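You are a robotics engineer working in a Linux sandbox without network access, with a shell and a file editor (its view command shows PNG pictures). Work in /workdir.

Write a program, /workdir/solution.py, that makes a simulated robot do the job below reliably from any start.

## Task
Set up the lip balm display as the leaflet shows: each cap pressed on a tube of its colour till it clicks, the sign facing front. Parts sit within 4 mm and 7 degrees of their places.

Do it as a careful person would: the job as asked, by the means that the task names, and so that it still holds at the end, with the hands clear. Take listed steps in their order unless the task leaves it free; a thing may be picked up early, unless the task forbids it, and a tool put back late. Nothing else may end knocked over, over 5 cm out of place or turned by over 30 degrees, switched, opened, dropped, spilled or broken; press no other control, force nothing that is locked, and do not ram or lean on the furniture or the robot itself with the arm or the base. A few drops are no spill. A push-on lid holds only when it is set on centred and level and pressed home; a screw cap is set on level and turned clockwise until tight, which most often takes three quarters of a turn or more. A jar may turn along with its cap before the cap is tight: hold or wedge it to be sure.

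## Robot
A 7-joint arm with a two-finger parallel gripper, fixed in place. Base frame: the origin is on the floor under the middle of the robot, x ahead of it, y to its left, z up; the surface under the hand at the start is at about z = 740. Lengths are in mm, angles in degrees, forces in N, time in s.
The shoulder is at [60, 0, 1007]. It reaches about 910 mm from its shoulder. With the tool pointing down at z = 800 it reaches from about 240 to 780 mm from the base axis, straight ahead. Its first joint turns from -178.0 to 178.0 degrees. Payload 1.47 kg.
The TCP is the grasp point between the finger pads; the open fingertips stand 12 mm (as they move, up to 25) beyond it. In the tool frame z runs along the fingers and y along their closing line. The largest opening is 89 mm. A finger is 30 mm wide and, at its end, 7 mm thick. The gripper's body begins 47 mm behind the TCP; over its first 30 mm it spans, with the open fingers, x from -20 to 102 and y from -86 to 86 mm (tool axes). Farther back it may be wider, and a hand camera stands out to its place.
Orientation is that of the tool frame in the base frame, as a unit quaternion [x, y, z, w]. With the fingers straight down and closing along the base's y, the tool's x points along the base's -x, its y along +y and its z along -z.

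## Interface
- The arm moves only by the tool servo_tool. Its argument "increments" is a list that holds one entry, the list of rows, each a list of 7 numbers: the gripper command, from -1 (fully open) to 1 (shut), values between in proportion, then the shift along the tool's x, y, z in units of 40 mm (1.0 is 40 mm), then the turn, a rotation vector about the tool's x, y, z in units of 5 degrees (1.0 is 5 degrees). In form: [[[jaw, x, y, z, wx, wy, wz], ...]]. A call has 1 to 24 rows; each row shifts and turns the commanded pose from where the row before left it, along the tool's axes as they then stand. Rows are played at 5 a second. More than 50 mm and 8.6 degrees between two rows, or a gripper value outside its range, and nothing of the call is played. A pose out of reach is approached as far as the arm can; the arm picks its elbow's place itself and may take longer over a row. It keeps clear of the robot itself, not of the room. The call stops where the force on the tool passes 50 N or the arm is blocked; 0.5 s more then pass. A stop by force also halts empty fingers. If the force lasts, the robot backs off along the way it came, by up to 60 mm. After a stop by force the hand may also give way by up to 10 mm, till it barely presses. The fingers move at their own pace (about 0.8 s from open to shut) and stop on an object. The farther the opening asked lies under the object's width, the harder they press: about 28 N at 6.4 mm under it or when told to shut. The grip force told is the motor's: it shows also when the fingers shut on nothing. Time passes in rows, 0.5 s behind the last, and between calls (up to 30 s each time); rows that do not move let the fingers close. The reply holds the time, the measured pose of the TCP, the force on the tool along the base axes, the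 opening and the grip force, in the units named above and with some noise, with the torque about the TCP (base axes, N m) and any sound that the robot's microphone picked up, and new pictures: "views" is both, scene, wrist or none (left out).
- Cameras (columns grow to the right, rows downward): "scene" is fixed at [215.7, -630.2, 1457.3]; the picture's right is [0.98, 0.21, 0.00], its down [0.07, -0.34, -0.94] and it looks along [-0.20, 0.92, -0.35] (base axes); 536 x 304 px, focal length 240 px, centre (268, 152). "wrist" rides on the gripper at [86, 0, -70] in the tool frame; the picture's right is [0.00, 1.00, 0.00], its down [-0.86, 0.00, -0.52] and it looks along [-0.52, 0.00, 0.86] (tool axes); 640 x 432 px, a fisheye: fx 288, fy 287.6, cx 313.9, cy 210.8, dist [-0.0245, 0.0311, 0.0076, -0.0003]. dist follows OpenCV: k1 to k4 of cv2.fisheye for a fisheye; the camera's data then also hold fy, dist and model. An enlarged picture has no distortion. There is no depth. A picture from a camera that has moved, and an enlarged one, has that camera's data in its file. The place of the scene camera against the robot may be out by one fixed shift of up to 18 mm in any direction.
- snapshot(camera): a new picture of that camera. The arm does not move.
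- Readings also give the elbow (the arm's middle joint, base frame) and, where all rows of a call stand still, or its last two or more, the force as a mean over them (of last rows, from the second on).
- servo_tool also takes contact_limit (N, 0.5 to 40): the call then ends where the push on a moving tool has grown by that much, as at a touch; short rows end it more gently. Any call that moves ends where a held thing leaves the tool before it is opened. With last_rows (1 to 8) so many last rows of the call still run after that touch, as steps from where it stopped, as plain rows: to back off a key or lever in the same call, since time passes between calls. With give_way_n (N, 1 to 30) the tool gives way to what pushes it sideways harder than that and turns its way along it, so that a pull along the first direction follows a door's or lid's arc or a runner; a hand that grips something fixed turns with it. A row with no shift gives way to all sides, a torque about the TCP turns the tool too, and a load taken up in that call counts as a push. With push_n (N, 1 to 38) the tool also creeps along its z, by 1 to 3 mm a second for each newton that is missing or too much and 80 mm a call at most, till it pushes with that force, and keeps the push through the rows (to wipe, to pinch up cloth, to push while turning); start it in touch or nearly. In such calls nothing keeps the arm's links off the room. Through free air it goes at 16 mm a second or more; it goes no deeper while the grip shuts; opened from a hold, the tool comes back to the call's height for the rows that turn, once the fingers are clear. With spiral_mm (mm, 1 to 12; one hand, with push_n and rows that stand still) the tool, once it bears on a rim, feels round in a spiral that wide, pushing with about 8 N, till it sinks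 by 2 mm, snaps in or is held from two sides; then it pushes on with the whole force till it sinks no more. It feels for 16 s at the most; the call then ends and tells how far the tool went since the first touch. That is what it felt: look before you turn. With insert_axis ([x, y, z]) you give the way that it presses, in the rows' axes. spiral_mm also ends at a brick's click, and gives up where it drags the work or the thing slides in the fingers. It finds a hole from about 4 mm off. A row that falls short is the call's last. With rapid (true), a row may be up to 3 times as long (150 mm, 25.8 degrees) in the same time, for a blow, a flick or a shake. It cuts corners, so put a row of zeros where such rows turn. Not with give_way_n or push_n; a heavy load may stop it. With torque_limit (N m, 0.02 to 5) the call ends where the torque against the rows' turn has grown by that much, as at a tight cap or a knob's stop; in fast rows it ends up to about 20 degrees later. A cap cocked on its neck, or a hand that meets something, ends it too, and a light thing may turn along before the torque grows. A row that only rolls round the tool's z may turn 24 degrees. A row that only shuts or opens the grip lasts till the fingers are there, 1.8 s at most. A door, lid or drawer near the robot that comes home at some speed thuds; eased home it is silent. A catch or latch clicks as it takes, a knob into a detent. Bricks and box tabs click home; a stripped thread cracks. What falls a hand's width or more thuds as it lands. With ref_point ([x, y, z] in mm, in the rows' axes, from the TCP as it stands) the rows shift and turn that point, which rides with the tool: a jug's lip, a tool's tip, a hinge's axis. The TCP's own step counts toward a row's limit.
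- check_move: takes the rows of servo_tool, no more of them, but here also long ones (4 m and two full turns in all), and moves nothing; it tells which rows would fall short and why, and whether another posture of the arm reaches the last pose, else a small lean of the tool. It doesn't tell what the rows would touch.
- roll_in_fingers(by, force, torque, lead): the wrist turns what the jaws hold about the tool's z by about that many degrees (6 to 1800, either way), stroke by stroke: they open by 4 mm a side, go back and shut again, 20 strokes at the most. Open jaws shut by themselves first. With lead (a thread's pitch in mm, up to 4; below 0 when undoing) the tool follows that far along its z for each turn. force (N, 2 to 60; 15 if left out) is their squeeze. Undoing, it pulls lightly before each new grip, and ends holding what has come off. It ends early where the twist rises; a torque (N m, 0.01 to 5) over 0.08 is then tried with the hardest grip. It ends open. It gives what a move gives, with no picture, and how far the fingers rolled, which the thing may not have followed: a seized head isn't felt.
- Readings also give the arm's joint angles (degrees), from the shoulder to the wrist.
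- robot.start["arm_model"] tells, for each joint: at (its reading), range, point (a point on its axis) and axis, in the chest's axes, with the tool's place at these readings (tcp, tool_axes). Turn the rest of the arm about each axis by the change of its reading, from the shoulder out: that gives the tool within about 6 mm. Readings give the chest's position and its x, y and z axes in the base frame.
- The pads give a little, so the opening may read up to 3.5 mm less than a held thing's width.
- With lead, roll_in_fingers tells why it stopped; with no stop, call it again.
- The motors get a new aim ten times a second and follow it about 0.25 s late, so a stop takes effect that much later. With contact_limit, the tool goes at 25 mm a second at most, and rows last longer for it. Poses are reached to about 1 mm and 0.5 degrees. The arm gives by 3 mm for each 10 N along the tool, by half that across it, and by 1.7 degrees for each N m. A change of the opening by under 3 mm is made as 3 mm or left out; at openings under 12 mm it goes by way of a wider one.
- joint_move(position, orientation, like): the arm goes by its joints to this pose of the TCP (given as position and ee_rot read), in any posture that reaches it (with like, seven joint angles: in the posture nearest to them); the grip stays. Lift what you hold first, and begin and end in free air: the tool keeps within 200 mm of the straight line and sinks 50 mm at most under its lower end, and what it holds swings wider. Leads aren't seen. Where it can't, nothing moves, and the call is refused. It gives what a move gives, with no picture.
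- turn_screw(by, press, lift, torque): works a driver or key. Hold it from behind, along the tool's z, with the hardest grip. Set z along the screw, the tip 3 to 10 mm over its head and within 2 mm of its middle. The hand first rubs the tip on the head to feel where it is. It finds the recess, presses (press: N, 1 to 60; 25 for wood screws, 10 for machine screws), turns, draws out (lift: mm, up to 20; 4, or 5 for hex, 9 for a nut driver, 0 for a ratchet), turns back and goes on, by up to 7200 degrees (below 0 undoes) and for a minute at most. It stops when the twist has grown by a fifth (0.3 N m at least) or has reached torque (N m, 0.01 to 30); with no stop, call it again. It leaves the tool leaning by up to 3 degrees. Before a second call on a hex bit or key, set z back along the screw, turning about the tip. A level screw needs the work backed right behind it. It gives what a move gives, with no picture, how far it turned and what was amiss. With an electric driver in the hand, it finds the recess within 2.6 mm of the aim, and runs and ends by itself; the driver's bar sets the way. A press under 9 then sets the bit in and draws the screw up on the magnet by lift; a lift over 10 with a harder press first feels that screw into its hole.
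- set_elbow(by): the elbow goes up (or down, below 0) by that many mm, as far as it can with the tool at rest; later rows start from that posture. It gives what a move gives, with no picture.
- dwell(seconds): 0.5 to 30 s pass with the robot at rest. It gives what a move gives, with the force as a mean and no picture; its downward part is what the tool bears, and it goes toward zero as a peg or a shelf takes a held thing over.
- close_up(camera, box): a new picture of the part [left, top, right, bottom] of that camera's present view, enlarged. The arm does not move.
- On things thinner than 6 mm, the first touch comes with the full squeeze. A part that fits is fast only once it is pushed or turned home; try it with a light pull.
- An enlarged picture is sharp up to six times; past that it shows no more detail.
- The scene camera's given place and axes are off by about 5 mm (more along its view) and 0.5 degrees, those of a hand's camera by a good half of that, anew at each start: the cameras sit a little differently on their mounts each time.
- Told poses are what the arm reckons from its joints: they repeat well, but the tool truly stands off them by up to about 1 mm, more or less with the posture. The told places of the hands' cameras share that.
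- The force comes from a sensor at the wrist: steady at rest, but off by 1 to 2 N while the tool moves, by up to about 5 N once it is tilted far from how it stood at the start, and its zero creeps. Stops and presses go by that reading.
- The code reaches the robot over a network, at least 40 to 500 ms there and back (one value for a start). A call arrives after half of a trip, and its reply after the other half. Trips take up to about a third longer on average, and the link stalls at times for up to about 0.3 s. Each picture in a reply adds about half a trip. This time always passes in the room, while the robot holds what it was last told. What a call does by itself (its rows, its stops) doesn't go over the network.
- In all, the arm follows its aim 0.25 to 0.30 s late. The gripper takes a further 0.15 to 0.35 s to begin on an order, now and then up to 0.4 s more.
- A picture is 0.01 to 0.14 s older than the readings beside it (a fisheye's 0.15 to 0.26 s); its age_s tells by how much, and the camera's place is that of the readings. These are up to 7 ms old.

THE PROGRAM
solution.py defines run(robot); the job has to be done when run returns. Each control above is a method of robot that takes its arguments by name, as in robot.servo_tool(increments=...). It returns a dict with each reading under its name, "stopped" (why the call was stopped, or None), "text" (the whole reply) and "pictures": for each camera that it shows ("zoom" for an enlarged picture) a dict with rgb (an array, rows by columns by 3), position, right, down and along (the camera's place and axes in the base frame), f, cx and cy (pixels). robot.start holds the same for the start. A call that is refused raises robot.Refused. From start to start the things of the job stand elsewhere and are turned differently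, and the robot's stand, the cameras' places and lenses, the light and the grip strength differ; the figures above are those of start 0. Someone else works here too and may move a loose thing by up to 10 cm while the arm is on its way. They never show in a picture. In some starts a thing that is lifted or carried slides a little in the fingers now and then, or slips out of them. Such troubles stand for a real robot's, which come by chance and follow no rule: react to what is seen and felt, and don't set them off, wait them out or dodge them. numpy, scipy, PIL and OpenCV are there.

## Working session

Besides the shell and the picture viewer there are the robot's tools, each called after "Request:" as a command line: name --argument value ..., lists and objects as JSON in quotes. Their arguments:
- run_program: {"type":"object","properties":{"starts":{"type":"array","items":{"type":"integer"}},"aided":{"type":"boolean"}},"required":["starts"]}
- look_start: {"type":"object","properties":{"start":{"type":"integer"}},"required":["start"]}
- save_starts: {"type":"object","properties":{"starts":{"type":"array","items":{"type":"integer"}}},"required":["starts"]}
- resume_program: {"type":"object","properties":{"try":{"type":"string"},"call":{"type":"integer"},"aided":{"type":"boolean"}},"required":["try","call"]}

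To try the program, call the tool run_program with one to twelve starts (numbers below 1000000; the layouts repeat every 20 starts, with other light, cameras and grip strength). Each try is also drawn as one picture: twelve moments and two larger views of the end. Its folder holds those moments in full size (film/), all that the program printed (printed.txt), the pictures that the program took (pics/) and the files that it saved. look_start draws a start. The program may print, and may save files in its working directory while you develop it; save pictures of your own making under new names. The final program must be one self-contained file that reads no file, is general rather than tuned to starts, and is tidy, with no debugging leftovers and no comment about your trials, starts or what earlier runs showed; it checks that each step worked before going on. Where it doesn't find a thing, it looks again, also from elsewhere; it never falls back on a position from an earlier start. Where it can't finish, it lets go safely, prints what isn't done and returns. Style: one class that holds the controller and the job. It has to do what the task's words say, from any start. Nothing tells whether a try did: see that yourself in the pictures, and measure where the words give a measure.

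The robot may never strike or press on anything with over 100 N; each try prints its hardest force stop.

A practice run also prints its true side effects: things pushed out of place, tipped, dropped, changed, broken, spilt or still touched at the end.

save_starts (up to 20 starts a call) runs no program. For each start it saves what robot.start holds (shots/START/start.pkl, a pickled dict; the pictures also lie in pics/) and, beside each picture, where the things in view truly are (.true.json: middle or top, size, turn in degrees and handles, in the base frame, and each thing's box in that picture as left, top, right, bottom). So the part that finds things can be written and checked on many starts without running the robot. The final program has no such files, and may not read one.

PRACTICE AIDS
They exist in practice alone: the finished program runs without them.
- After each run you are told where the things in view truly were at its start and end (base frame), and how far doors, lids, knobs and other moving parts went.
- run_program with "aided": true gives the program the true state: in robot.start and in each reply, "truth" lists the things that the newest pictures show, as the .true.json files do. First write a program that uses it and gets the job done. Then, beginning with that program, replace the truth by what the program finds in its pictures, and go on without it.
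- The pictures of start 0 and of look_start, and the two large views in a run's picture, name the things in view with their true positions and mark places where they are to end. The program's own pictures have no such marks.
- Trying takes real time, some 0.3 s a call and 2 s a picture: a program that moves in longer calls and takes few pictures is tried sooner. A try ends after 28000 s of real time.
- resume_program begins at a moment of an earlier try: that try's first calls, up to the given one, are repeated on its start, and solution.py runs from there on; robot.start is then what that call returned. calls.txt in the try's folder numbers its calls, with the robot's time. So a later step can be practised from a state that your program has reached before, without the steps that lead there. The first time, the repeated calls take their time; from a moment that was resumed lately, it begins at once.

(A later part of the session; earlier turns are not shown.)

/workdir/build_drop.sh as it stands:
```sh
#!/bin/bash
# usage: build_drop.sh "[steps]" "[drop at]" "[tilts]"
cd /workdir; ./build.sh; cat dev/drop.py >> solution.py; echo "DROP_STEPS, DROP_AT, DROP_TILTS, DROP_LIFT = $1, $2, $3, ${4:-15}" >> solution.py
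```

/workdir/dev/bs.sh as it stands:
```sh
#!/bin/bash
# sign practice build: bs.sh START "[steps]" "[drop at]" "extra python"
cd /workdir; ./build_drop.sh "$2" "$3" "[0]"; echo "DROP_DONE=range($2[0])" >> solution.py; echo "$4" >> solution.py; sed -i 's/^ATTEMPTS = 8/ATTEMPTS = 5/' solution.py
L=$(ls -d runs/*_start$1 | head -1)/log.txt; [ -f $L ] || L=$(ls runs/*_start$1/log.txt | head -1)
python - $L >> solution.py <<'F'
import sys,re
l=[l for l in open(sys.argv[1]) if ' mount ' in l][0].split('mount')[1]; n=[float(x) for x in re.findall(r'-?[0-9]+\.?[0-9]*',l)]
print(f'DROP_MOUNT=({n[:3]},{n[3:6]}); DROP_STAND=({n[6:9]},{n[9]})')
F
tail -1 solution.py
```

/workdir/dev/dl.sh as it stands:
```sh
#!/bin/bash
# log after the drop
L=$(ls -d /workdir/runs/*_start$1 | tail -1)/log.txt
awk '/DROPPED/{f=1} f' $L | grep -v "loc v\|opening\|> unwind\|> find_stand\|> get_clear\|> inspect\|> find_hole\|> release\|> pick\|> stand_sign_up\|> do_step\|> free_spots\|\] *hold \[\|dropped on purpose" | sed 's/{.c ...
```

Request:
resume_program --try "056_start131" --call 364 --aided true

```text
start 131: the program ran to its end; ended at 860 s after 139 calls; force stops 0; side effects: none; picture: runs/071_start131/film.png
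truly, at the start (base frame, mm): display stand middle [483.0, -173.0, 766.0], turned 104.0 degrees; mint lip balm middle [368.0, -19.0, 776.0], turned -146.0 degrees; rose lip balm middle [315.0, 23.0, 776.0], turned -121.0 degrees; honey lip balm middle [415.0, 30.0, 776.0], turned -96.0 degrees; mint lip balm middle [318.0, -23.0, 776.0], turned -71.0 degrees; rose lip balm middle [418.0, -16.0, 776.0], turned -46.0 degrees; honey lip balm middle [365.0, 27.0, 776.0], turned -21.0 degrees; sign post middle [558.0, -376.0, 806.0], turned -91.0 degrees; sign post middle [557.0, -436.0, 806.0], turned 179.0 degrees; display sign middle [594.0, -406.0, 781.0], turned -91.0 degrees; balm cap middle [285.0, -388.0, 757.0], turned 29.0 degrees; balm cap middle [399.0, -385.0, 757.0], turned 108.0 degrees; balm cap middle [351.0, -401.0, 757.0], turned 108.0 degrees; balm cap middle [385.0, -342.0, 757.0], turned 108.0 degrees; balm cap middle [337.0, -357.0, 757.0], turned 108.0 degrees; balm cap middle [303.0, -416.0, 757.0], turned 108.0 degrees
truly, at the end (base frame, mm): display stand middle [483.0, -173.0, 766.0], turned 104.0 degrees; mint lip balm middle [538.0, -205.0, 781.0], turned -130.0 degrees; rose lip balm middle [481.0, -173.0, 803.0], turned -168.0 degrees; honey lip balm middle [516.0, -118.0, 781.0], turned -81.0 degrees; mint lip balm middle [492.0, -217.0, 803.0], turned -104.0 degrees; rose lip balm middle [527.0, -161.0, 781.0], turned 26.0 degrees; honey lip balm middle [470.0, -129.0, 803.0], turned -14.0 degrees; sign post middle [451.0, -251.0, 824.0], turned 104.0 degrees; sign post middle [417.0, -119.0, 824.0], turned -76.0 degrees; display sign middle [526.0, -308.0, 751.0], turned -151.0 degrees; balm cap middle [492.0, -217.0, 830.0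], turned 6.0 degrees; balm cap middle [527.0, -161.0, 808.0], turned 169.0 degrees; balm cap middle [516.0, -118.0, 808.0], turned 179.0 degrees; balm cap middle [538.0, -205.0, 808.0], turned 173.0 degrees; balm cap middle [481.0, -173.0, 830.0], turned 103.0 degrees; balm cap middle [470.0, -129.0, 830.0], turned 96.0 degrees
sign: dropped on purpose
sign: there is no room to slide the sign
sign: there is no room to slide the sign
sign: there is no room to slide the sign
sign: there is no room to slide the sign
FAILED sign
```

```bash
cd /workdir && dev/bs.sh 140 "[14]" "[14]" "DROP_FRACTION=0.22"
```

```text
2024 solution.py
DROP_MOUNT=([-1.89, -1.88, 3.82],[-0.06, -0.28, -0.11]); DROP_STAND=([365.4, 325.6, 740.0],-143.3)
```

Request:
resume_program --try "056_start140" --call 335 --aided true

```text
start 140: the program ran to its end; ended at 893 s after 134 calls; force stops 0; side effects: none; picture: runs/072_start140/film.png
truly, at the start (base frame, mm): display stand middle [365.0, 326.0, 766.0], turned -143.0 degrees; mint lip balm middle [205.0, 370.0, 776.0], turned -90.0 degrees; rose lip balm middle [140.0, 349.0, 776.0], turned -65.0 degrees; honey lip balm middle [190.0, 436.0, 776.0], turned -40.0 degrees; mint lip balm middle [180.0, 326.0, 776.0], turned -15.0 degrees; rose lip balm middle [230.0, 413.0, 776.0], turned 10.0 degrees; honey lip balm middle [165.0, 392.0, 776.0], turned 35.0 degrees; sign post middle [543.0, 265.0, 806.0], turned -42.0 degrees; sign post middle [588.0, 225.0, 806.0], turned -132.0 degrees; display sign middle [590.0, 272.0, 781.0], turned -42.0 degrees; balm cap middle [385.0, 122.0, 757.0], turned 131.0 degrees; balm cap middle [490.0, 154.0, 757.0], turned 131.0 degrees; balm cap middle [452.0, 121.0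, 757.0], turned 131.0 degrees; balm cap middle [460.0, 188.0, 757.0], turned 131.0 degrees; balm cap middle [420.0, 170.0, 757.0], turned -45.0 degrees; balm cap middle [400.0, 91.0, 757.0], turned 29.0 degrees
truly, at the end (base frame, mm): display stand middle [365.0, 326.0, 766.0], turned -143.0 degrees; mint lip balm middle [374.0, 389.0, 781.0], turned 156.0 degrees; rose lip balm middle [366.0, 325.0, 803.0], turned -88.0 degrees; honey lip balm middle [302.0, 335.0, 781.0], turned -160.0 degrees; mint lip balm middle [402.0, 351.0, 803.0], turned -114.0 degrees; honey lip balm middle [330.0, 298.0, 803.0], turned -64.0 degrees; sign post middle [449.0, 327.0, 824.0], turned -143.0 degrees; sign post middle [340.0, 246.0, 824.0], turned 36.0 degrees; display sign middle [395.0, 287.0, 875.0], turned -144.0 degrees; balm cap middle [402.0, 351.0, 830.0], turned 98.0 degrees; balm cap middle [338.0, 362.0, 808.0], turned -79.0 degrees; balm cap middle [302.0, 335.0, 808.0], turned -127.0 degrees; balm cap middle [374.0, 389.0, 808.0], turned -97.0 degrees; balm cap middle [366.0, 325.0, 830.0], turned 61.0 degrees; balm cap middle [330.0, 298.0, 830.0], turned 36.0 degrees; cap board middle [438.0, 138.0, 746.0], turned -48.0 degrees
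sign: dropped on purpose
```

```bash
cd /workdir && sed -i 's/> release\\|/> release\\|> pick\\|> stand_sign_up\\|> do_step\\|> free_spots\\|\\] *hold \\[\\|/' dev/dl.sh; W=125 dev/dl.sh 131 40; echo; W=125 dev/dl.sh 140 50
```

```text
686 DROPPED sign [ 524.2 -292.8  874. ] yaw -174.3 lean 0.2
699 > take_stock call 31
709 sheet v23 sign  [ 511.1 -278.7  743.1] yaw 29.1 lean 72.3 q 0.95 err [ 1.  -0.   2.8] tilt 107 yaw -151.0
717 sheet v24 sign  [ 541.7 -337.5  761.5] yaw -151.3 lean 106.5 q 0.84 err [-0.5 -0.   0.6] tilt 107 yaw -151.0
717 hollowness (right way round) v24 0.0
717 > slide_sign sign  call 48
727 !! there is no room to slide the sign
742 > take_stock call 60
752 sheet v41 sign  [ 511.5 -278.8  742.9] yaw 29.0 lean 71.3 q 0.95 err [1.3 0.1 3.1] tilt 107 yaw -151.0
761 sheet v42 sign  [ 542.2 -338.   762.1] yaw -151.2 lean 106.4 q 0.85 err [-0.1 -0.6  1.2] tilt 107 yaw -151.0
761 hollowness (right way round) v42 0.0
761 > slide_sign sign  call 77
771 !! there is no room to slide the sign
786 > take_stock call 89
795 sheet v58 sign  [ 511.  -278.7  743.2] yaw 29.1 lean 72.4 q 0.98 err [ 1.  -0.   2.8] tilt 107 yaw -151.0
803 sheet v59 sign  [ 542.1 -337.8  761.8] yaw -151.2 lean 106.4 q 0.87 err [-0.1 -0.5  1. ] tilt 107 yaw -151.0
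803 hollowness (right way round) v59 0.0
803 > slide_sign sign  call 105
813 !! there is no room to slide the sign
828 > take_stock call 117
838 sheet v76 sign  [ 511.1 -278.7  743.2] yaw 29.1 lean 72.4 q 0.96 err [ 1.  -0.   2.8] tilt 107 yaw -151.0
846 sheet v77 sign  [ 541.9 -338.3  762. ] yaw -151.2 lean 106.3 q 0.83 err [-0.4 -1.   1.2] tilt 107 yaw -151.0
846 hollowness (right way round) v77 0.0
846 > slide_sign sign  call 134
856 !! there is no room to slide the sign
856 > withdraw  call 138
859 end cpu 64

650 DROPPED sign [508.5 282.2 832. ] yaw -81.2 lean 0.3
665 > take_stock call 29
690 sheet v23 sign  [521.  223.4 760.3] yaw 131.0 lean 90.9 q 0.95 err [ 0.4 -0.6  0.7] tilt 90 yaw -49.0
690 grip [553. 241. 782.] roll 75 pitch 25*-1 open 78.0 cost 6.0 strain 9.1
702 sheet v24 sign  [520.2 223.1 759.1] yaw 130.8 lean 90.0 q 0.94 err [-0.3 -1.   0.1] tilt 90 yaw -49.0
702 hollowness (right way round) v24 0.0
702 grip [552. 240. 782.] roll 75 pitch 25*-1 open 78.0 cost 6.0 strain 10.0
718 call 55 L3 p [553.4, 241.3, 778.8] F [0.4, -0.5, 1.7] | row 23: touch | 
723 > set_in_rack  call 58
724 > flip_wrist  call 59
738 hold v26 sign  [630.6 262.9 843.3] yaw -48.9 lean 90.6 q 0.96 err [ 1.3 -0.  -0.1] tilt 90 yaw 122.0
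746 call 69 L5.0 p [571.6, 253.5, 821.0] F [-2.7, 0.5, -1.9] | row 19: touch | 
767 grip [572. 284. 882.] roll 71 pitch 0*1 open 38.0 cost 1.5 strain 0.3
771 hollowness (right way round) v29 -0.79
782 grip [614. 267. 881.] roll 68 pitch 7*1 open 38.0 cost 1.5 strain 0.6
786 hollowness (right way round) v32 0.79
786 grip [613. 267. 880.] roll 68 pitch 7*1 open 38.0 cost 1.5 strain 0.6
797 call 93 L5.0 p [612.5, 268.5, 879.5] F [1.3, 1.6, -0.2] |  | 
800 > roll_upright  call 95
814 call 99 L2 p [305.2, 466.2, 872.7] F [-0.4, 2.0, -2.1] | row 17: touch | 
819 call 100 L25 p [267.7, 468.6, 858.3] F [-2.6, 0.9, 9.2] |  | 
821 call 101 L5 p [255.5, 468.5, 842.5] F [0.5, 1.8, -1.8] | row 10: touch | 
826 call 103 L8 p [247.1, 470.6, 825.3] F [0.1, 1.8, -2.1] |  | 
828 > set_in_rack  call 104
838 hold v34 sign  [601.9 284.7 777.8] yaw 138.3 lean 0.2 q 0.74 err [ -5.    3.7 -14.2] tilt 5 yaw 138.0
845 call 111 L5.0 p [550.0, 303.2, 829.1] F [1.0, 2.0, -2.2] |  | 
854 hollowness (right way round) v35 0.69
864 call 121 L5.0 p [588.2, 267.4, 818.3] F [0.5, 0.9, -0.6] |  | 
867 > set_in sign call 123
873 hold v37 sign  [382.3 303.3 907.6] yaw -143.1 lean 0.1 q 0.89 err [ 0.3 -0.7  0.6] tilt 0 yaw -143.0
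881 call 128 L5.0 p [395.1, 286.8, 934.6] F [0.7, 1.6, -1.3] |  | 
884 call 129 L5.0 p [395.3, 287.1, 912.7] F [0.6, 1.1, -0.1] | row 14: touch | 
891 > withdraw  call 133
893 end cpu 38
```

```bash
cd /workdir && cp -r src /tmp/src_v9 && wc -l src/* && cat build.sh && cat build_drop.sh && cat dev/bs.sh
```

```text
   159 src/10_head.py
   238 src/20_shapes.py
   375 src/30_vision.py
   213 src/40_plan.py
   933 src/50_job.py
  1918 total
#!/bin/bash
cd /workdir
cat src/*.py > solution.py
if [ "$1" != final ]; then cat dev/hooks.py >> solution.py; fi
python -c "import solution" && rm -rf __pycache__ && wc -l solution.py
#!/bin/bash
# usage: build_drop.sh "[steps]" "[drop at]" "[tilts]"
cd /workdir; ./build.sh; cat dev/drop.py >> solution.py; echo "DROP_STEPS, DROP_AT, DROP_TILTS, DROP_LIFT = $1, $2, $3, ${4:-15}" >> solution.py
#!/bin/bash
# sign practice build: bs.sh START "[steps]" "[drop at]" "extra python"
cd /workdir; ./build_drop.sh "$2" "$3" "[0]"; echo "DROP_DONE=range($2[0])" >> solution.py; echo "$4" >> solution.py; sed -i 's/^ATTEMPTS = 8/ATTEMPTS = 5/' solution.py
L=$(ls -d runs/*_start$1 | head -1)/log.txt; [ -f $L ] || L=$(ls runs/*_start$1/log.txt | head -1)
python - $L >> solution.py <<'F'
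import sys,re
l=[l for l in open(sys.argv[1]) if ' mount ' in l][0].split('mount')[1]; n=[float(x) for x in re.findall(r'-?[0-9]+\.?[0-9]*',l)]
print(f'DROP_MOUNT=({n[:3]},{n[3:6]}); DROP_STAND=({n[6:9]},{n[9]})')
F
tail -1 solution.py
```

```bash
cd /workdir && sed -n 1,520p src/50_job.py
```

```text
# ---------------------------------------------------------------- the controller and the job

def alike(a, b):
    return (a.kind, a.colour) == (b.kind, b.colour)


def ways_to_rest(kind, fallen, may_lean):
    """(ground, tilts, play) for each way in which a part may be found."""
    flat = (4, 4, 0.01, 0.01, 0.01, 6)
    if kind == "sign":
        return [(RESTS[kind], [pose(turn=(lean, 0, 0)) @ on_edge(roll) for lean in (-8, -4, 4, 8)], (4, 4, 0.01, 1.5, 1.5, 6))
                for roll in ((0, 6, -6, 90) if may_lean else [0])]
    if not fallen:
        askew = [(RESTS[kind], [pose(turn=9 * along(a)) for a in range(0, 360, 60)], (4, 4, 0.01, 3, 3, 6))]
        grounds = dict.fromkeys([RESTS[kind]] + GROUNDS[:1 if kind == "post" else None])
        return [(ground, [pose()], flat) for ground in grounds] + askew * (may_lean and kind == "tube")
    leaning = [(GROUNDS[0], [laid(kind, slope) for slope in SLOPES], (4, 4, 1.5, 6, 6, 6))]
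    return [(ground, [laid(kind)], flat) for ground in GROUNDS] + leaning * (may_lean and kind != "cap")


def leaflet_steps():
    """The steps in their order; a step's seat is its part's place in the stand's frame."""
    steps = []
    for row, (y, level) in ROWS.items():
        for kind, z in (("tube", level - TUBE_DEPTH), ("cap", level - TUBE_DEPTH + SHOULDER_OF_TUBE)):
            steps += [(f"{colour} {kind} of the {row} row", kind, colour, upright((x, y, z)))
                      for colour, x in COLUMNS.items()]
    foot = SIZE["stand"][2] - POST_DEPTH
    steps += [("left post", "post", None, upright((-POST_X, POST_Y, foot))),
              ("right post", "post", None, upright((POST_X, POST_Y, foot), 180)),
              ("sign", "sign", None, upright((0, POST_Y, foot + SIZE["post"][2] - SLOT_DEPTH)))]
    return [SimpleNamespace(name=name, kind=kind, colour=colour, seat=seat, done=False)
            for name, kind, colour, seat in steps]


class DisplayJob:
    """A step that goes wrong raises RuntimeError, and is tried again after a new look round."""

    def __init__(self, robot):
        self.robot = robot
        self.steps = leaflet_steps()
        self.stand = new_part("stand")
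        self.loose, self.holders = [], {}
        self.rack = None   # its pose, once the sign has been taken from it
        self.held = self.grip = None   # the part in the fingers, and how it was taken
        self.mishaps = []   # the points of the table where parts were lost or set down
        self.setbacks = []   # the hand's poses at those of the present step
        self.heard = ""
        self.read(robot.start)
        self.aim, self.jaws = self.hand, self.opening
        self.outlook = azimuth(self.hand)   # at which the stand is expected
        self.mount, self.white = np.eye(4), None
        self.lens = self.overview()

    # ------------------------------------------------------------ the arm

    def read(self, reply):
        self.hand = pose(reply["position"])
        self.hand[:3, :3] = Rotation.from_quat(reply["ee_rot"]).as_matrix()
        self.opening, self.joints = reply["gripper_width"], reply["joint angles"]
        self.heard += str(reply.get("heard") or "")

    def play(self, aims, **options):
        """Takes the tool through these poses; tells why it was stopped on the way, if it was."""
        for first in range(0, max(len(aims) - 1, 1), 23):
            rows, start = [], self.aim
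            for aim in aims[first:first + 24]:
                change, self.aim = inverse(self.aim) @ aim, aim
                rows.append([1 - 2 * min(self.jaws / FULL_OPENING, 1), *change[:3, 3] / 40, *turn_of(change) / 5])
            reply = self.robot.servo_tool(increments=[np.array(rows).tolist()], **options)
            self.read(reply)
            lag = inverse(self.aim) @ self.hand
            if "on the row's line" in (reply["stopped"] or ""):
                way = unit((self.aim - start)[:3, 3])
                self.aim = shifted(self.aim, way * (way @ (self.hand - self.aim)[:3, 3]))
            elif reply["stopped"] or "push_n" in options:
                self.aim = self.hand
            elif "contact_limit" in options:
                pass
            elif np.linalg.norm(lag[:3, 3]) > 2:
                self.aim = self.hand
            else:
                self.aim = self.aim @ pose(0.3 * lag[:3, 3], 0.3 * turn_of(lag))
            if reply["stopped"]:
                return reply["stopped"]
        return ""

    def path(self, goal, step):
        """Poses from the present aim to goal, turning the way round that the wrist allows."""
        ends = (self.aim, goal)
        rolls = (self.joints[6] + wrap(wrist_roll(self.aim) - self.joints[6]), wrist_roll(goal))
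        yaws = [azimuth(end) - roll for end, roll in zip(ends, rolls)]
        start, stop = [np.r_[end[:3, 3], yaw, turn_of(inverse(hand_pose((0, 0, 0), yaw)) @ end)]
                       for end, yaw in zip(ends, yaws)]
        way = stop - start
        count = int(max(np.linalg.norm(way[:3]) / step, (abs(way[3]) + np.linalg.norm(way[4:])) / 7.5)) + 1
        return [within_reach(hand_pose(at[:3], at[3]) @ pose(turn=at[4:]))
                for at in np.linspace(start, stop, count + 1)[1:]]

    def follow(self, aims):
        """Through free air."""
        stop = self.play(aims + aims[-1:])
        if "left the tool" in stop and not self.held:
            self.move(aims[-1])
        elif stop or np.linalg.norm((self.hand - aims[-1])[:3, 3]) > 10:
            raise RuntimeError(f"a move fell short ({stop or 'out of reach'})")

    def move(self, goal, step=35.0):
        self.follow(self.path(goal, step))

    def feel_to(self, goal, step=2.0, limit=5.0):
        """Slowly, up to a touch; tells if there was one."""
        return self.play(self.path(goal, step), contact_limit=limit)

    def set_jaws(self, opening):
        self.jaws = opening
        self.play([self.aim] * 3)

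    def go_by_joints(self, goal, like):
        self.read(self.robot.joint_move(position=goal[:3, 3].tolist(), like=like,
                                        orientation=Rotation.from_matrix(goal[:3, :3]).as_quat().tolist()))
        self.aim = self.hand

    def unwind(self):
        """Brings the arm, high over the table, to its plain posture; in stages where there is no way in one."""
        self.play(self.path(raised(self.aim, max(HIGH - self.aim[2, 3], 0)), 25))
        plain, share = np.array([azimuth(self.aim), *PLAIN_JOINTS]), 1.0
        for _ in range(12):
            joints = self.joints + share * (plain - self.joints)
            goal = arm_pose(self.robot.start["arm_model"], joints)
            try:
                self.go_by_joints(raised(goal, max(HIGH - goal[2, 3], 0)), joints.tolist())
                if share == 1:
                    return
                share = 1.0
            except self.robot.Refused:
                share *= 0.6

    def flip_wrist(self, hand):
        """Goes over that pose, with the fingers pointing outward and the wrist bent upward."""
        point, yaw = raised(hand, 40)[:3, 3], azimuth(hand)
        self.unwind()
        self.move(hand_pose(point - 60 * along(yaw), yaw, 30), 20)
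        self.go_by_joints(hand_pose(point, yaw, 180 - lean_of(hand)), [yaw, *FLIPPED_JOINTS])

    def bulk(self):
        """Points through the hand and its load, in the tool frame."""
        if not self.held:
            return hand_points()
        _, low, high = box_of(self.held)
        load = grid(*[np.linspace(a, b, 2 + int((b - a) / 15)) for a, b in zip(low, high)])
        return np.vstack([hand_points(), apply(self.grip.hold, load)])

    def overhead(self, hand):
        """That pose, raised till the hand and its load pass over everything."""
        tops = [corners_of(box)[:, 2].max() for box in self.obstacles()] + [TABLE + SIZE["post"][2] + 5]
        return raised(hand, max(max(tops) + 15 - apply(hand, self.bulk())[:, 2].min(), 0))

    def travel(self, goal, flip=False):
        """Up, across and down; an arm that has become twisted is first unwound."""
        above, start = self.overhead(goal), self.overhead(self.aim)
        if start[2, 3] > self.aim[2, 3] + 1:
            self.play(self.path(start, 25))
        if flip:
            self.flip_wrist(above)
        elif abs(self.joints[2]) > 30 or abs(self.joints[4]) > 80 or self.joints[5] < 10 or self.hand[2, 3] < start[2, 3] - 10:
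            self.unwind()
        self.move(above, 20 if self.held else 35)
        if above[2, 3] > goal[2, 3] + 1:
            self.move(goal, 20)

    def carry(self, goal):
        """Takes the held part to goal gently, and low over what lies on the way."""
        aims, boxes = [self.aim] + self.path(goal, 14), self.obstacles()
        needs = [max(TABLE + 32 - points[:, 2].min(), 0, *[headroom(points, box, 12) for box in boxes])
                 for points in (apply(aim, self.bulk()) for aim in aims)]
        lifts = [max(need - 12 * max(abs(i - j) - 1, 0) for j, need in enumerate(needs)) for i in range(len(aims))]
        self.move(raised(self.aim, lifts[0]), 12)
        self.follow([raised(aim, lift) for aim, lift in zip(aims[1:], lifts[1:])])
        if lifts[-1] > 1:
            self.move(goal, 8)

    def parts(self):
        return self.loose + [self.seated(step) for step in self.steps if step.done]

    def steps_of_stand(self):
        if self.stand.pose is None:
            return []
        place, low, high = box_of(self.stand)
        return [(place, low, np.array([*high[:2], ROWS["front"][1]])), (place, np.array([low[0], STEP_Y, 0]), high)]

    def terrain(self):
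        """The boxes of the stand and the holders."""
        return self.steps_of_stand() + [(place, low + (1.5, 1.5, 0), high - (1.5, 1.5, 0))
                                        for place, low, high in map(box_of, self.holders.values())]

    def obstacles(self, but=None):
        """The boxes of all that stands on the table, but for the parts at that pose."""
        return self.terrain() + [box_of(part) for part in self.parts() if but is None or gap(part.pose, but) > 8]

    # ------------------------------------------------------------ the camera

    def screens(self):
        """The boxes of what may block the camera's view."""
        held = [box_of(self.held, self.hand @ self.grip.hold)] if self.held else []
        return self.steps_of_stand() + [box_of(part) for part in self.parts()] + held

    def overview(self):
        picture = self.robot.snapshot(camera="wrist")["pictures"]["wrist"]
        white = table_colour(picture["rgb"]) if self.white is None else self.white
        return make_view(picture, self.mount, white, self.hand, self.opening, self.screens())

    def close_up(self, points, margin):
        """An enlarged picture of these points, with a margin (mm) round them."""
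        points = np.atleast_2d(points)
        camera = self.hand @ inverse(self.lens.hand) @ self.lens.told @ self.mount
        pixels = project(self.lens, points, camera)
        pads = self.lens.focal[0] * np.arctan(margin / np.linalg.norm(points - camera[:3, 3], axis=1))[:, None]
        low, high = (pixels - pads).min(0), (pixels + pads).max(0)
        size = np.array(self.lens.image.shape[1::-1])
        half = min(max((high - low).max() / 2, 45), 200)
        middle = np.clip((low + high) / 2, half, size - half)
        box = np.r_[middle - half, middle + half].astype(int).tolist()
        picture = self.robot.close_up(camera="wrist", box=box)["pictures"]["zoom"]
        return make_view(picture, self.mount, self.white, self.hand, self.opening, self.screens())

    def viewpoint(self, point, yaw, distance, pitch):
        """The hand's pose that has the point in the middle of the picture."""
        hand = hand_pose((0, 0, 0), yaw, pitch)
        eye = hand @ inverse(self.lens.hand) @ self.lens.told
        return shifted(hand, point - apply(eye, (0, 0, distance)))

    def cover(self, part, hand):
        """How badly the camera sees the part with the hand there: for the stand, or going by setbacks."""
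        eye = (hand @ inverse(self.lens.hand) @ self.lens.told)[:3, 3]
        setbacks = sum(gap(hand, other) < 80 and np.linalg.norm(turn_of(inverse(hand) @ other)) < 35 for other in self.setbacks)
        return behind(corners_of(box_of(part)), self.steps_of_stand(), eye).mean() + setbacks / 3

    def look_from(self, part, point, *sides):
        """Takes the camera to where it looks down at that point of the part from about one of these headings."""
        hands = [(abs(turn) / 20 + steep, self.overhead(self.viewpoint(point, side + turn + back, 250, pitch)))
                 for side in sides for turn in span(60, 20) for back, pitch, steep in ((0, 0, 0), (0, 30, 5), (180, 60, 0))]
        self.travel(min(hands, key=lambda choice: choice[0] + strain(choice[1], []) + 10 * self.cover(part, choice[1]))[1])

    def stations(self, middle, spots=()):
        """Goes to one viewpoint after another round that azimuth, and over the spots, with an overview from each."""
        self.jaws = 0 if self.held else OPEN
        hands = [hand_pose(SHOULDER + radius * along(middle + turn) + 73 * UP, middle + turn, pitch)
                 for turn, radius, pitch in STATIONS]
        hands[2:2] = [self.overhead(within_reach(self.viewpoint(spot, azimuth(pose(spot)) + turn, 340, 15)))
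                      for spot in spots for turn in (-100, 0, 100)]
        for hand in hands:
            try:
                self.travel(hand)
            except (RuntimeError, self.robot.Refused):
                self.unwind()
            yield self.overview()

    # ------------------------------------------------------------ finding things

    def find_stand(self, hunch=0.4):
        """Looks round the present outlook, and turns toward anything aside that fits better than the hunch."""
        for view in self.stations(self.outlook):
            for spot in blobs(view, "brown", 60, 220):
                places = [upright((*spot[:2], TABLE), yaw) for yaw in range(0, 360, 6)]
                place, quality = locate(view, self.stand, places, grid(span(48, 4), span(48, 4), [0]), 4,
                                        (10, 10, 10, 0.01, 0.01, 5))
                if quality > hunch and abs(azimuth(place) - self.outlook) > 20:
                    self.outlook = np.clip(azimuth(place), -90, 90)
                    return self.find_stand(quality + 0.03)
                if quality > (0.55 if self.stand.pose is not None and gap(place, self.stand.pose) < 10 else 0.7):
                    self.stand.pose, self.outlook = upright((*place[:2, 3], TABLE), heading(place[:3, 0])), azimuth(place)
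                    self.white = table_colour(view.rgb) if self.white is None else self.white
                    return
        self.outlook = (self.outlook + 155) % 180 - 90 if self.stand.pose is None else azimuth(self.stand.pose)
        raise RuntimeError("the stand is not in sight")

    def calibrate_camera(self):
        middle, views = self.stand.pose[:3, 3] + 20 * UP, []
< truncated lines 282-294 >
...are known than are still needed."""
        return sum(alike(part, sort) for part in self.loose) < sum(alike(step, sort) and not step.done for step in self.steps)

    def recognise(self, view, sort, spot, radius, step, others, yaws=None, fallen=False):
        """The part of that sort which fits best within radius of the spot, clear of the others. It may rest
        in its holder, on any ground that is there or against something; the spot is 25 mm over its ground."""
        kind, eye = sort.kind, view.camera[:3, 3]
        if kind == "sign" and fallen:
            return new_part(kind) if any(other.kind == kind for other in others) else fallen_sign(view)
        if yaws is None and kind == "sign" and self.rack is not None:
            yaws = heading(self.rack[:3, 0]) + grid((0, 180), span(8, 4)).sum(1)
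        elif yaws is None and kind == "sign":
            yaws = heading(spot - eye) - 90 + span(76, 4)
        elif yaws is None:
            yaws = range(0, 360, 8 if kind == "post" else 12) if fallen or kind == "post" else [0]
        best, merit = new_part(kind, sort.colour), 0
        may_lean = self.rack is not None if kind == "sign" else bool(self.mishaps)
        for (colour, level, sunk), tilts, play in ways_to_rest(kind, fallen, may_lean):
            middle = eye + (spot - eye) * (TABLE + level + 25 - eye[2]) / (spot[2] - eye[2])
            shifts = grid(span(radius, step), span(radius, step), [0]) + (*middle[:2], 0)
            part, leaning = new_part(kind, sort.colour, sunk=sunk), fallen and len(tilts) > 1
            part.at_home = (colour, level, sunk) == RESTS[kind] and not fallen
            shifts = shifts[leaning | self.allows(part, shifts, level, others)]
            if not len(shifts) or ground_share(view, colour, middle - (25 - sunk) * UP, 15, radius + 8) < 0.06:
                continue
            places = [upright((0, 0, TABLE + level), yaw) @ tilt for yaw in yaws for tilt in tilts]
            part.pose, part.quality = locate(view, part, places, shifts, step, play, count=7 if kind == "sign" else 3)
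            if leaning and kind == "post" and part.quality > 0.3:
                part.pose, part.quality = settle(view, part)
            if not part.at_home and behind(axis_of(part), [box_of(other) for other in others], eye).mean() > 0.6:
                continue
            if kind == "sign" and lying(part) and abs(apply(inverse(part.pose), eye)[1]) < 15:   # the bare slot looks like that
                continue
            share = ground_share(view, colour, ground_under(part) + sunk * UP, 14)
            score = part.quality + 0.3 * share + 0.05 * (part.at_home and not astray(part)) - 0.05 * leaning
            if score > merit and (self.leans(part, others) if leaning else self.allows(part, middle_of(part)[None], level, others)[0]):
                best, merit = part, score
            if merit > 1.05:
                break
        return best

    def allows(self, part, points, level, others):
        """Under which of the points the part can rest at that level: clear of the others, and in its holder
        or on the ground there. A post is astray only where one may have been left."""
        flat, holder = points * (1, 1, 0), self.holders.get(HOLDERS[part.kind])
        possible = np.ones(len(points), bool)
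        for other in others:
            possible &= distance(flat + middle_of(other)[2] * UP, box_of(other)) > 6
        if part.kind == "sign" and self.rack is not None:
            return possible & (abs(apply(inverse(self.rack), points)[:, 1] - RACK_SLOT[1]) < 8 + SIZE["sign"][0] / 16)
        if part.at_home:
            return possible & (holder is None or levels_at(points, [box_of(holder)]) > 0)
        if part.kind == "post":
            possible &= np.any([np.linalg.norm(flat - spot * (1, 1, 0), axis=1) < 220 for spot in self.mishaps], 0)
        return possible & (levels_at(points, self.terrain()) == level)

    def leans(self, part, others):
        """Whether the part, with one end on the table, touches something and passes through nothing."""
        nearest = min(distance(axis_of(part), box).min() for box in self.terrain() + [box_of(other) for other in others])
        return 2 < nearest < 13 and abs(ground_under(part)[2] - TABLE) < 5 and lying(part)

    def finds(self, overview, views, sort, fallen, anywhere):
        """What might be parts of that sort at the overview's patches of its colour or in the rack, on the stand
        and by other parts only if anywhere; views gathers the close-ups taken for it."""
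        shade, least, most, radius = PATCHES[sort.kind]
        likeliest = self.mishaps[-1] if fallen and self.mishaps else self.stand.pose[:3, 3]
        spots = blobs(overview, shade or sort.colour, least, most)
        if sort.kind == "sign" and fallen:
            spots += blobs(overview, "wood", least, 2 * most)
        spots.sort(key=lambda spot: np.linalg.norm(spot - likeliest))
        if shade and not fallen and "rack" in self.holders:
            spots.insert(0, self.holders["rack"].pose[:3, 3] + 30 * UP)
        tall = [box for box in self.obstacles() if box[2][2] > 25 and sort.colour and not anywhere]
        found = []
        for spot in spots:
            if gap(pose(spot), self.stand.pose) > KIT_RADIUS or any(distance(spot, box) < 8 for box in tall):
                continue
            for _ in range(3):
                if not self.missing(sort):
                    return
                rim = ring(spot, radius + 15, 8)[0]
                if not any(inside(view, rim).all() for view in views):
                    views.append(self.close_up(spot, 115))
                view = next((view for view in views if inside(view, rim).all()), views[-1])
                view.boxes = self.screens()
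                part = self.recognise(view, sort, spot, radius, 2.5, self.parts() + found, fallen=fallen)
                if part.quality > 0.5 and not inside(view, corners_of(box_of(part))).all():
                    part = self.look_closer(part, 20, self.parts() + found)[1]
                if part.quality < 0.5 or not inside(overview, corners_of(box_of(part))).all():
                    break
                found.append(part)
                yield part

    def take_stock(self):
        """Finds the loose parts and their holders, from one viewpoint after another till none is missing. A part
        that is astray or fits poorly counts once it has shown at the same place from two viewpoints, or
        if nothing better turns up."""
        known, self.holders, self.loose, hunches = self.holders, {}, [], []
        sorts = [new_part(kind, colour) for kind in ("tube", "cap") for colour in COLUMNS] + [new_part("post"), new_part("sign")]
        for count, overview in enumerate(self.stations(azimuth(self.stand.pose), self.mishaps[-1:])):
            views, earlier = [], list(hunches)
            for fallen, sort in [(False, sort) for sort in sorts] + [(True, sort) for sort in sorts if count]:
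                for part in self.finds(overview, views, sort, fallen, count > 0):
                    twins = [other for other in earlier if alike(other, part) and lying(other) == lying(part)
                             and np.linalg.norm(middle_of(other) - middle_of(part)) < 3 + SIZE[part.kind][2] / 15]
                    if part.quality > (0.82 if part.at_home else 0.9 if part.kind == "sign" else 1) or any(part.quality + twin.quality > 1.3 for twin in twins):
                        self.loose.append(max(twins + [part], key=lambda part: part.quality))
                    else:
                        hunches.append(part)
                if not fallen:
                    self.find_holder(overview, HOLDERS[sort.kind], known)
            self.loose = [part for part in self.loose if not part.at_home or self.allows(part, middle_of(part)[None], 0, [])[0]]
            if not any(self.missing(sort) for sort in sorts):
                break
        for part in sorted(hunches, key=lambda part: -part.quality):
            if part.quality > 0.85 and self.missing(part) and all(gap(part.pose, other.pose) > 10 for other in self.loose):
                self.loose.append(part)
        self.holders = known | self.holders

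    def find_holder(self, view, kind, known):
        """Looks for a holder that hasn't been found yet: under its parts, and where it was known to be."""
        seeds = [part for part in self.loose if part.at_home and HOLDERS[part.kind] == kind][:2] + [known.get(kind)]
        holder = new_part(kind, HOLDER_COLOURS[kind])
        for seed in seeds if kind not in self.holders else []:
            if seed is not None:
                view.boxes = self.screens()
                places = [upright((*seed.pose[:2, 3], TABLE), yaw) for yaw in range(0, 180, 5)]
                holder.pose, quality = locate(view, holder, places, grid(span(68, 4), span(68, 4), [0]), 4,
                                              (10, 10, 0.01, 0.01, 0.01, 5))
                if quality > 0.58:
                    self.holders[kind] = holder
                    return

    def look_closer(self, part, radius, others):
        """A close-up of the part, and the best fit in it within radius."""
        view = self.close_up(corners_of(box_of(part)), radius + 8)
        if astray(part):
            return view, refit_sign(view, part, radius)
        if lying(part):
            yaws = heading(part.pose[:3, 2]) + grid((0, 180) if part.kind == "tube" else (0,), span(radius, 6)).sum(1)
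        else:
            yaws = heading(part.pose[:3, 0]) + {"post": grid(range(0, 360, 90), span(6, 6)).sum(1),
                                                "sign": span(radius / 3, 2)}.get(part.kind, np.zeros(1))
        return view, self.recognise(view, part, ground_under(part) + 25 * UP, radius, 1.5, others, yaws, lying(part))

    def sight(self, part, radius):
        """Looks at a loose part again and puts its pose right; gives the picture."""
        view, found = self.look_closer(part, radius, [other for other in self.parts() if other is not part])
        if lying(part) and not astray(part) and abs(lean_of(part.pose) - 90) > 4:   # its slope doesn't show from every side
            place, quality = locate(view, part, [part.pose], grid(span(4, 1), span(4, 1), [0]), 1, (2, 2, 0.5, 1, 1, 1))
            if quality > found.quality - 0.1:
                found.pose, found.quality = place, quality
        if found.quality < (0.5 if astray(part) else 0.6):
            raise RuntimeError(f"the {part.kind} is not where it was")
        on_its_head = not (standing(part) or lying(part) or astray(part))
        part.pose, part.sunk = end_for_end(found) if on_its_head else found.pose, found.sunk
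        return view

    # ------------------------------------------------------------ handling

    def easiest(self, places, grip):
        """(strain, place) of the place where a part, held so, is easiest to set."""
        return min(((strain(place @ inverse(grip.hold), self.obstacles(place), grip.opening, grip.may_flip), place)
                    for place in places),
                   key=lambda choice: choice[0], default=(np.inf, None))

    def choose_grip(self, part, places):
        """The easiest grip that takes the part and can set it at one of places(hold), or None."""
        boxes, least, best = self.obstacles(part.pose), np.inf, None
        options = [(grip.cost + strain(grip.hand, boxes, grip.opening, grip.may_flip) + 12 * self.cover(part, grip.hand), grip)
                   for grip in grips(part)]
        for cost, grip in sorted(options, key=lambda option: option[0]):
            if cost >= least or best and TURNS[part.kind] < 90 and not lying(part):
                break
            cost += self.easiest(places(grip.hold), grip)[0]
            if cost < least:
                least, best = cost, grip
        return best

    def pick(self, part, *choices):
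        """Takes the part for the first of the choices (see choose_grip) that it can be gripped for, looking
        at it on the way and again just before the fingers go round it. Gives that choice's places, or None
        if there is no such grip or the part turns out to stand the other way up."""
        def plan():
            return next(((grip, places) for places in choices if (grip := self.choose_grip(part, places))), (None, None))
        self.jaws, is_sign = OPEN, part.kind == "sign"
        grip, places = plan()
        if is_sign and self.rack is not None:
            self.jaws = 0   # so that they hide less
            self.look_from(part, middle_of(part), *sides_to_read(part))
        elif grip is None or is_sign:
            self.look_from(part, middle_of(part), *(heading(part.pose[:3, 1]) + np.array([0, 180])))
        else:
            self.travel(self.overhead(grip.hand))
        view = self.sight(part, 24 if part.sunk or not is_sign else 45)
        doubtful = part.kind in FAINTEST_HOLLOW and not lying(part) and not part.sunk and (self.mishaps or not part.at_home)
        if (doubtful or is_sign and self.rack is not None) and right_way_round(view, part) < (-0.3 if is_sign else -0.02):
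            part.pose, part.at_home = end_for_end(part), False
            return None
        grip, places = plan()
        if grip is None:
            return None
        self.jaws = grip.opening
        if np.linalg.norm(turn_of(inverse(grip.hand) @ self.aim)) > 20 or gap(grip.hand, self.aim) > 30:
            self.travel(self.overhead(grip.hand), flipped(grip.hand))
        self.move(backed(grip.hand, corners_of(box_of(part))[:, 2].max() + 16 - lowest(grip.hand)), 20)
        self.sight(part, 3 if is_sign else 10)
        self.grip = min(grips(part), key=lambda other: np.linalg.norm((other.hand - grip.hand) * (100, 100, 100, 1)))
        if self.easiest(places(self.grip.hold), self.grip)[0] == np.inf:
            raise RuntimeError(f"the {part.kind} needs another grip")
        self.take(part)
        return places(self.grip.hold)

    def take(self, part):
        """Lowers the fingers round the part, shuts them and lifts it."""
        hand, thin = self.grip.hand, edgewise(part, self.grip)
        self.move(backed(hand, self.aim[2, 3] - hand[2, 3] - 8), 10)
        if self.feel_to(backed(hand, -6), 1, 3) if thin else self.feel_to(hand, 4 if standing(part) else 2):
            if self.hand[2, 3] > hand[2, 3] + 3:
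                raise RuntimeError(f"the fingers met something on the way to the {part.kind}")
            self.move(backed(self.aim, fingertip(self.grip.width) - fingertip(self.jaws) if thin else 1.5))
        self.set_jaws(0)
        if part.kind == "sign" and self.rack is None:
            self.rack = upright((*part.pose[:2, 3], TABLE), heading(part.pose[:3, 0])) @ pose((0, -RACK_SLOT[1], 0))
        self.held, self.loose = part, [other for other in self.loose if other is not part]
        self.grip.hold = pose((inverse(self.hand) @ hand)[:3, 3] * (1, 0, 1)) @ self.grip.hold
        if part.kind == "post":   # the jaws square it
```

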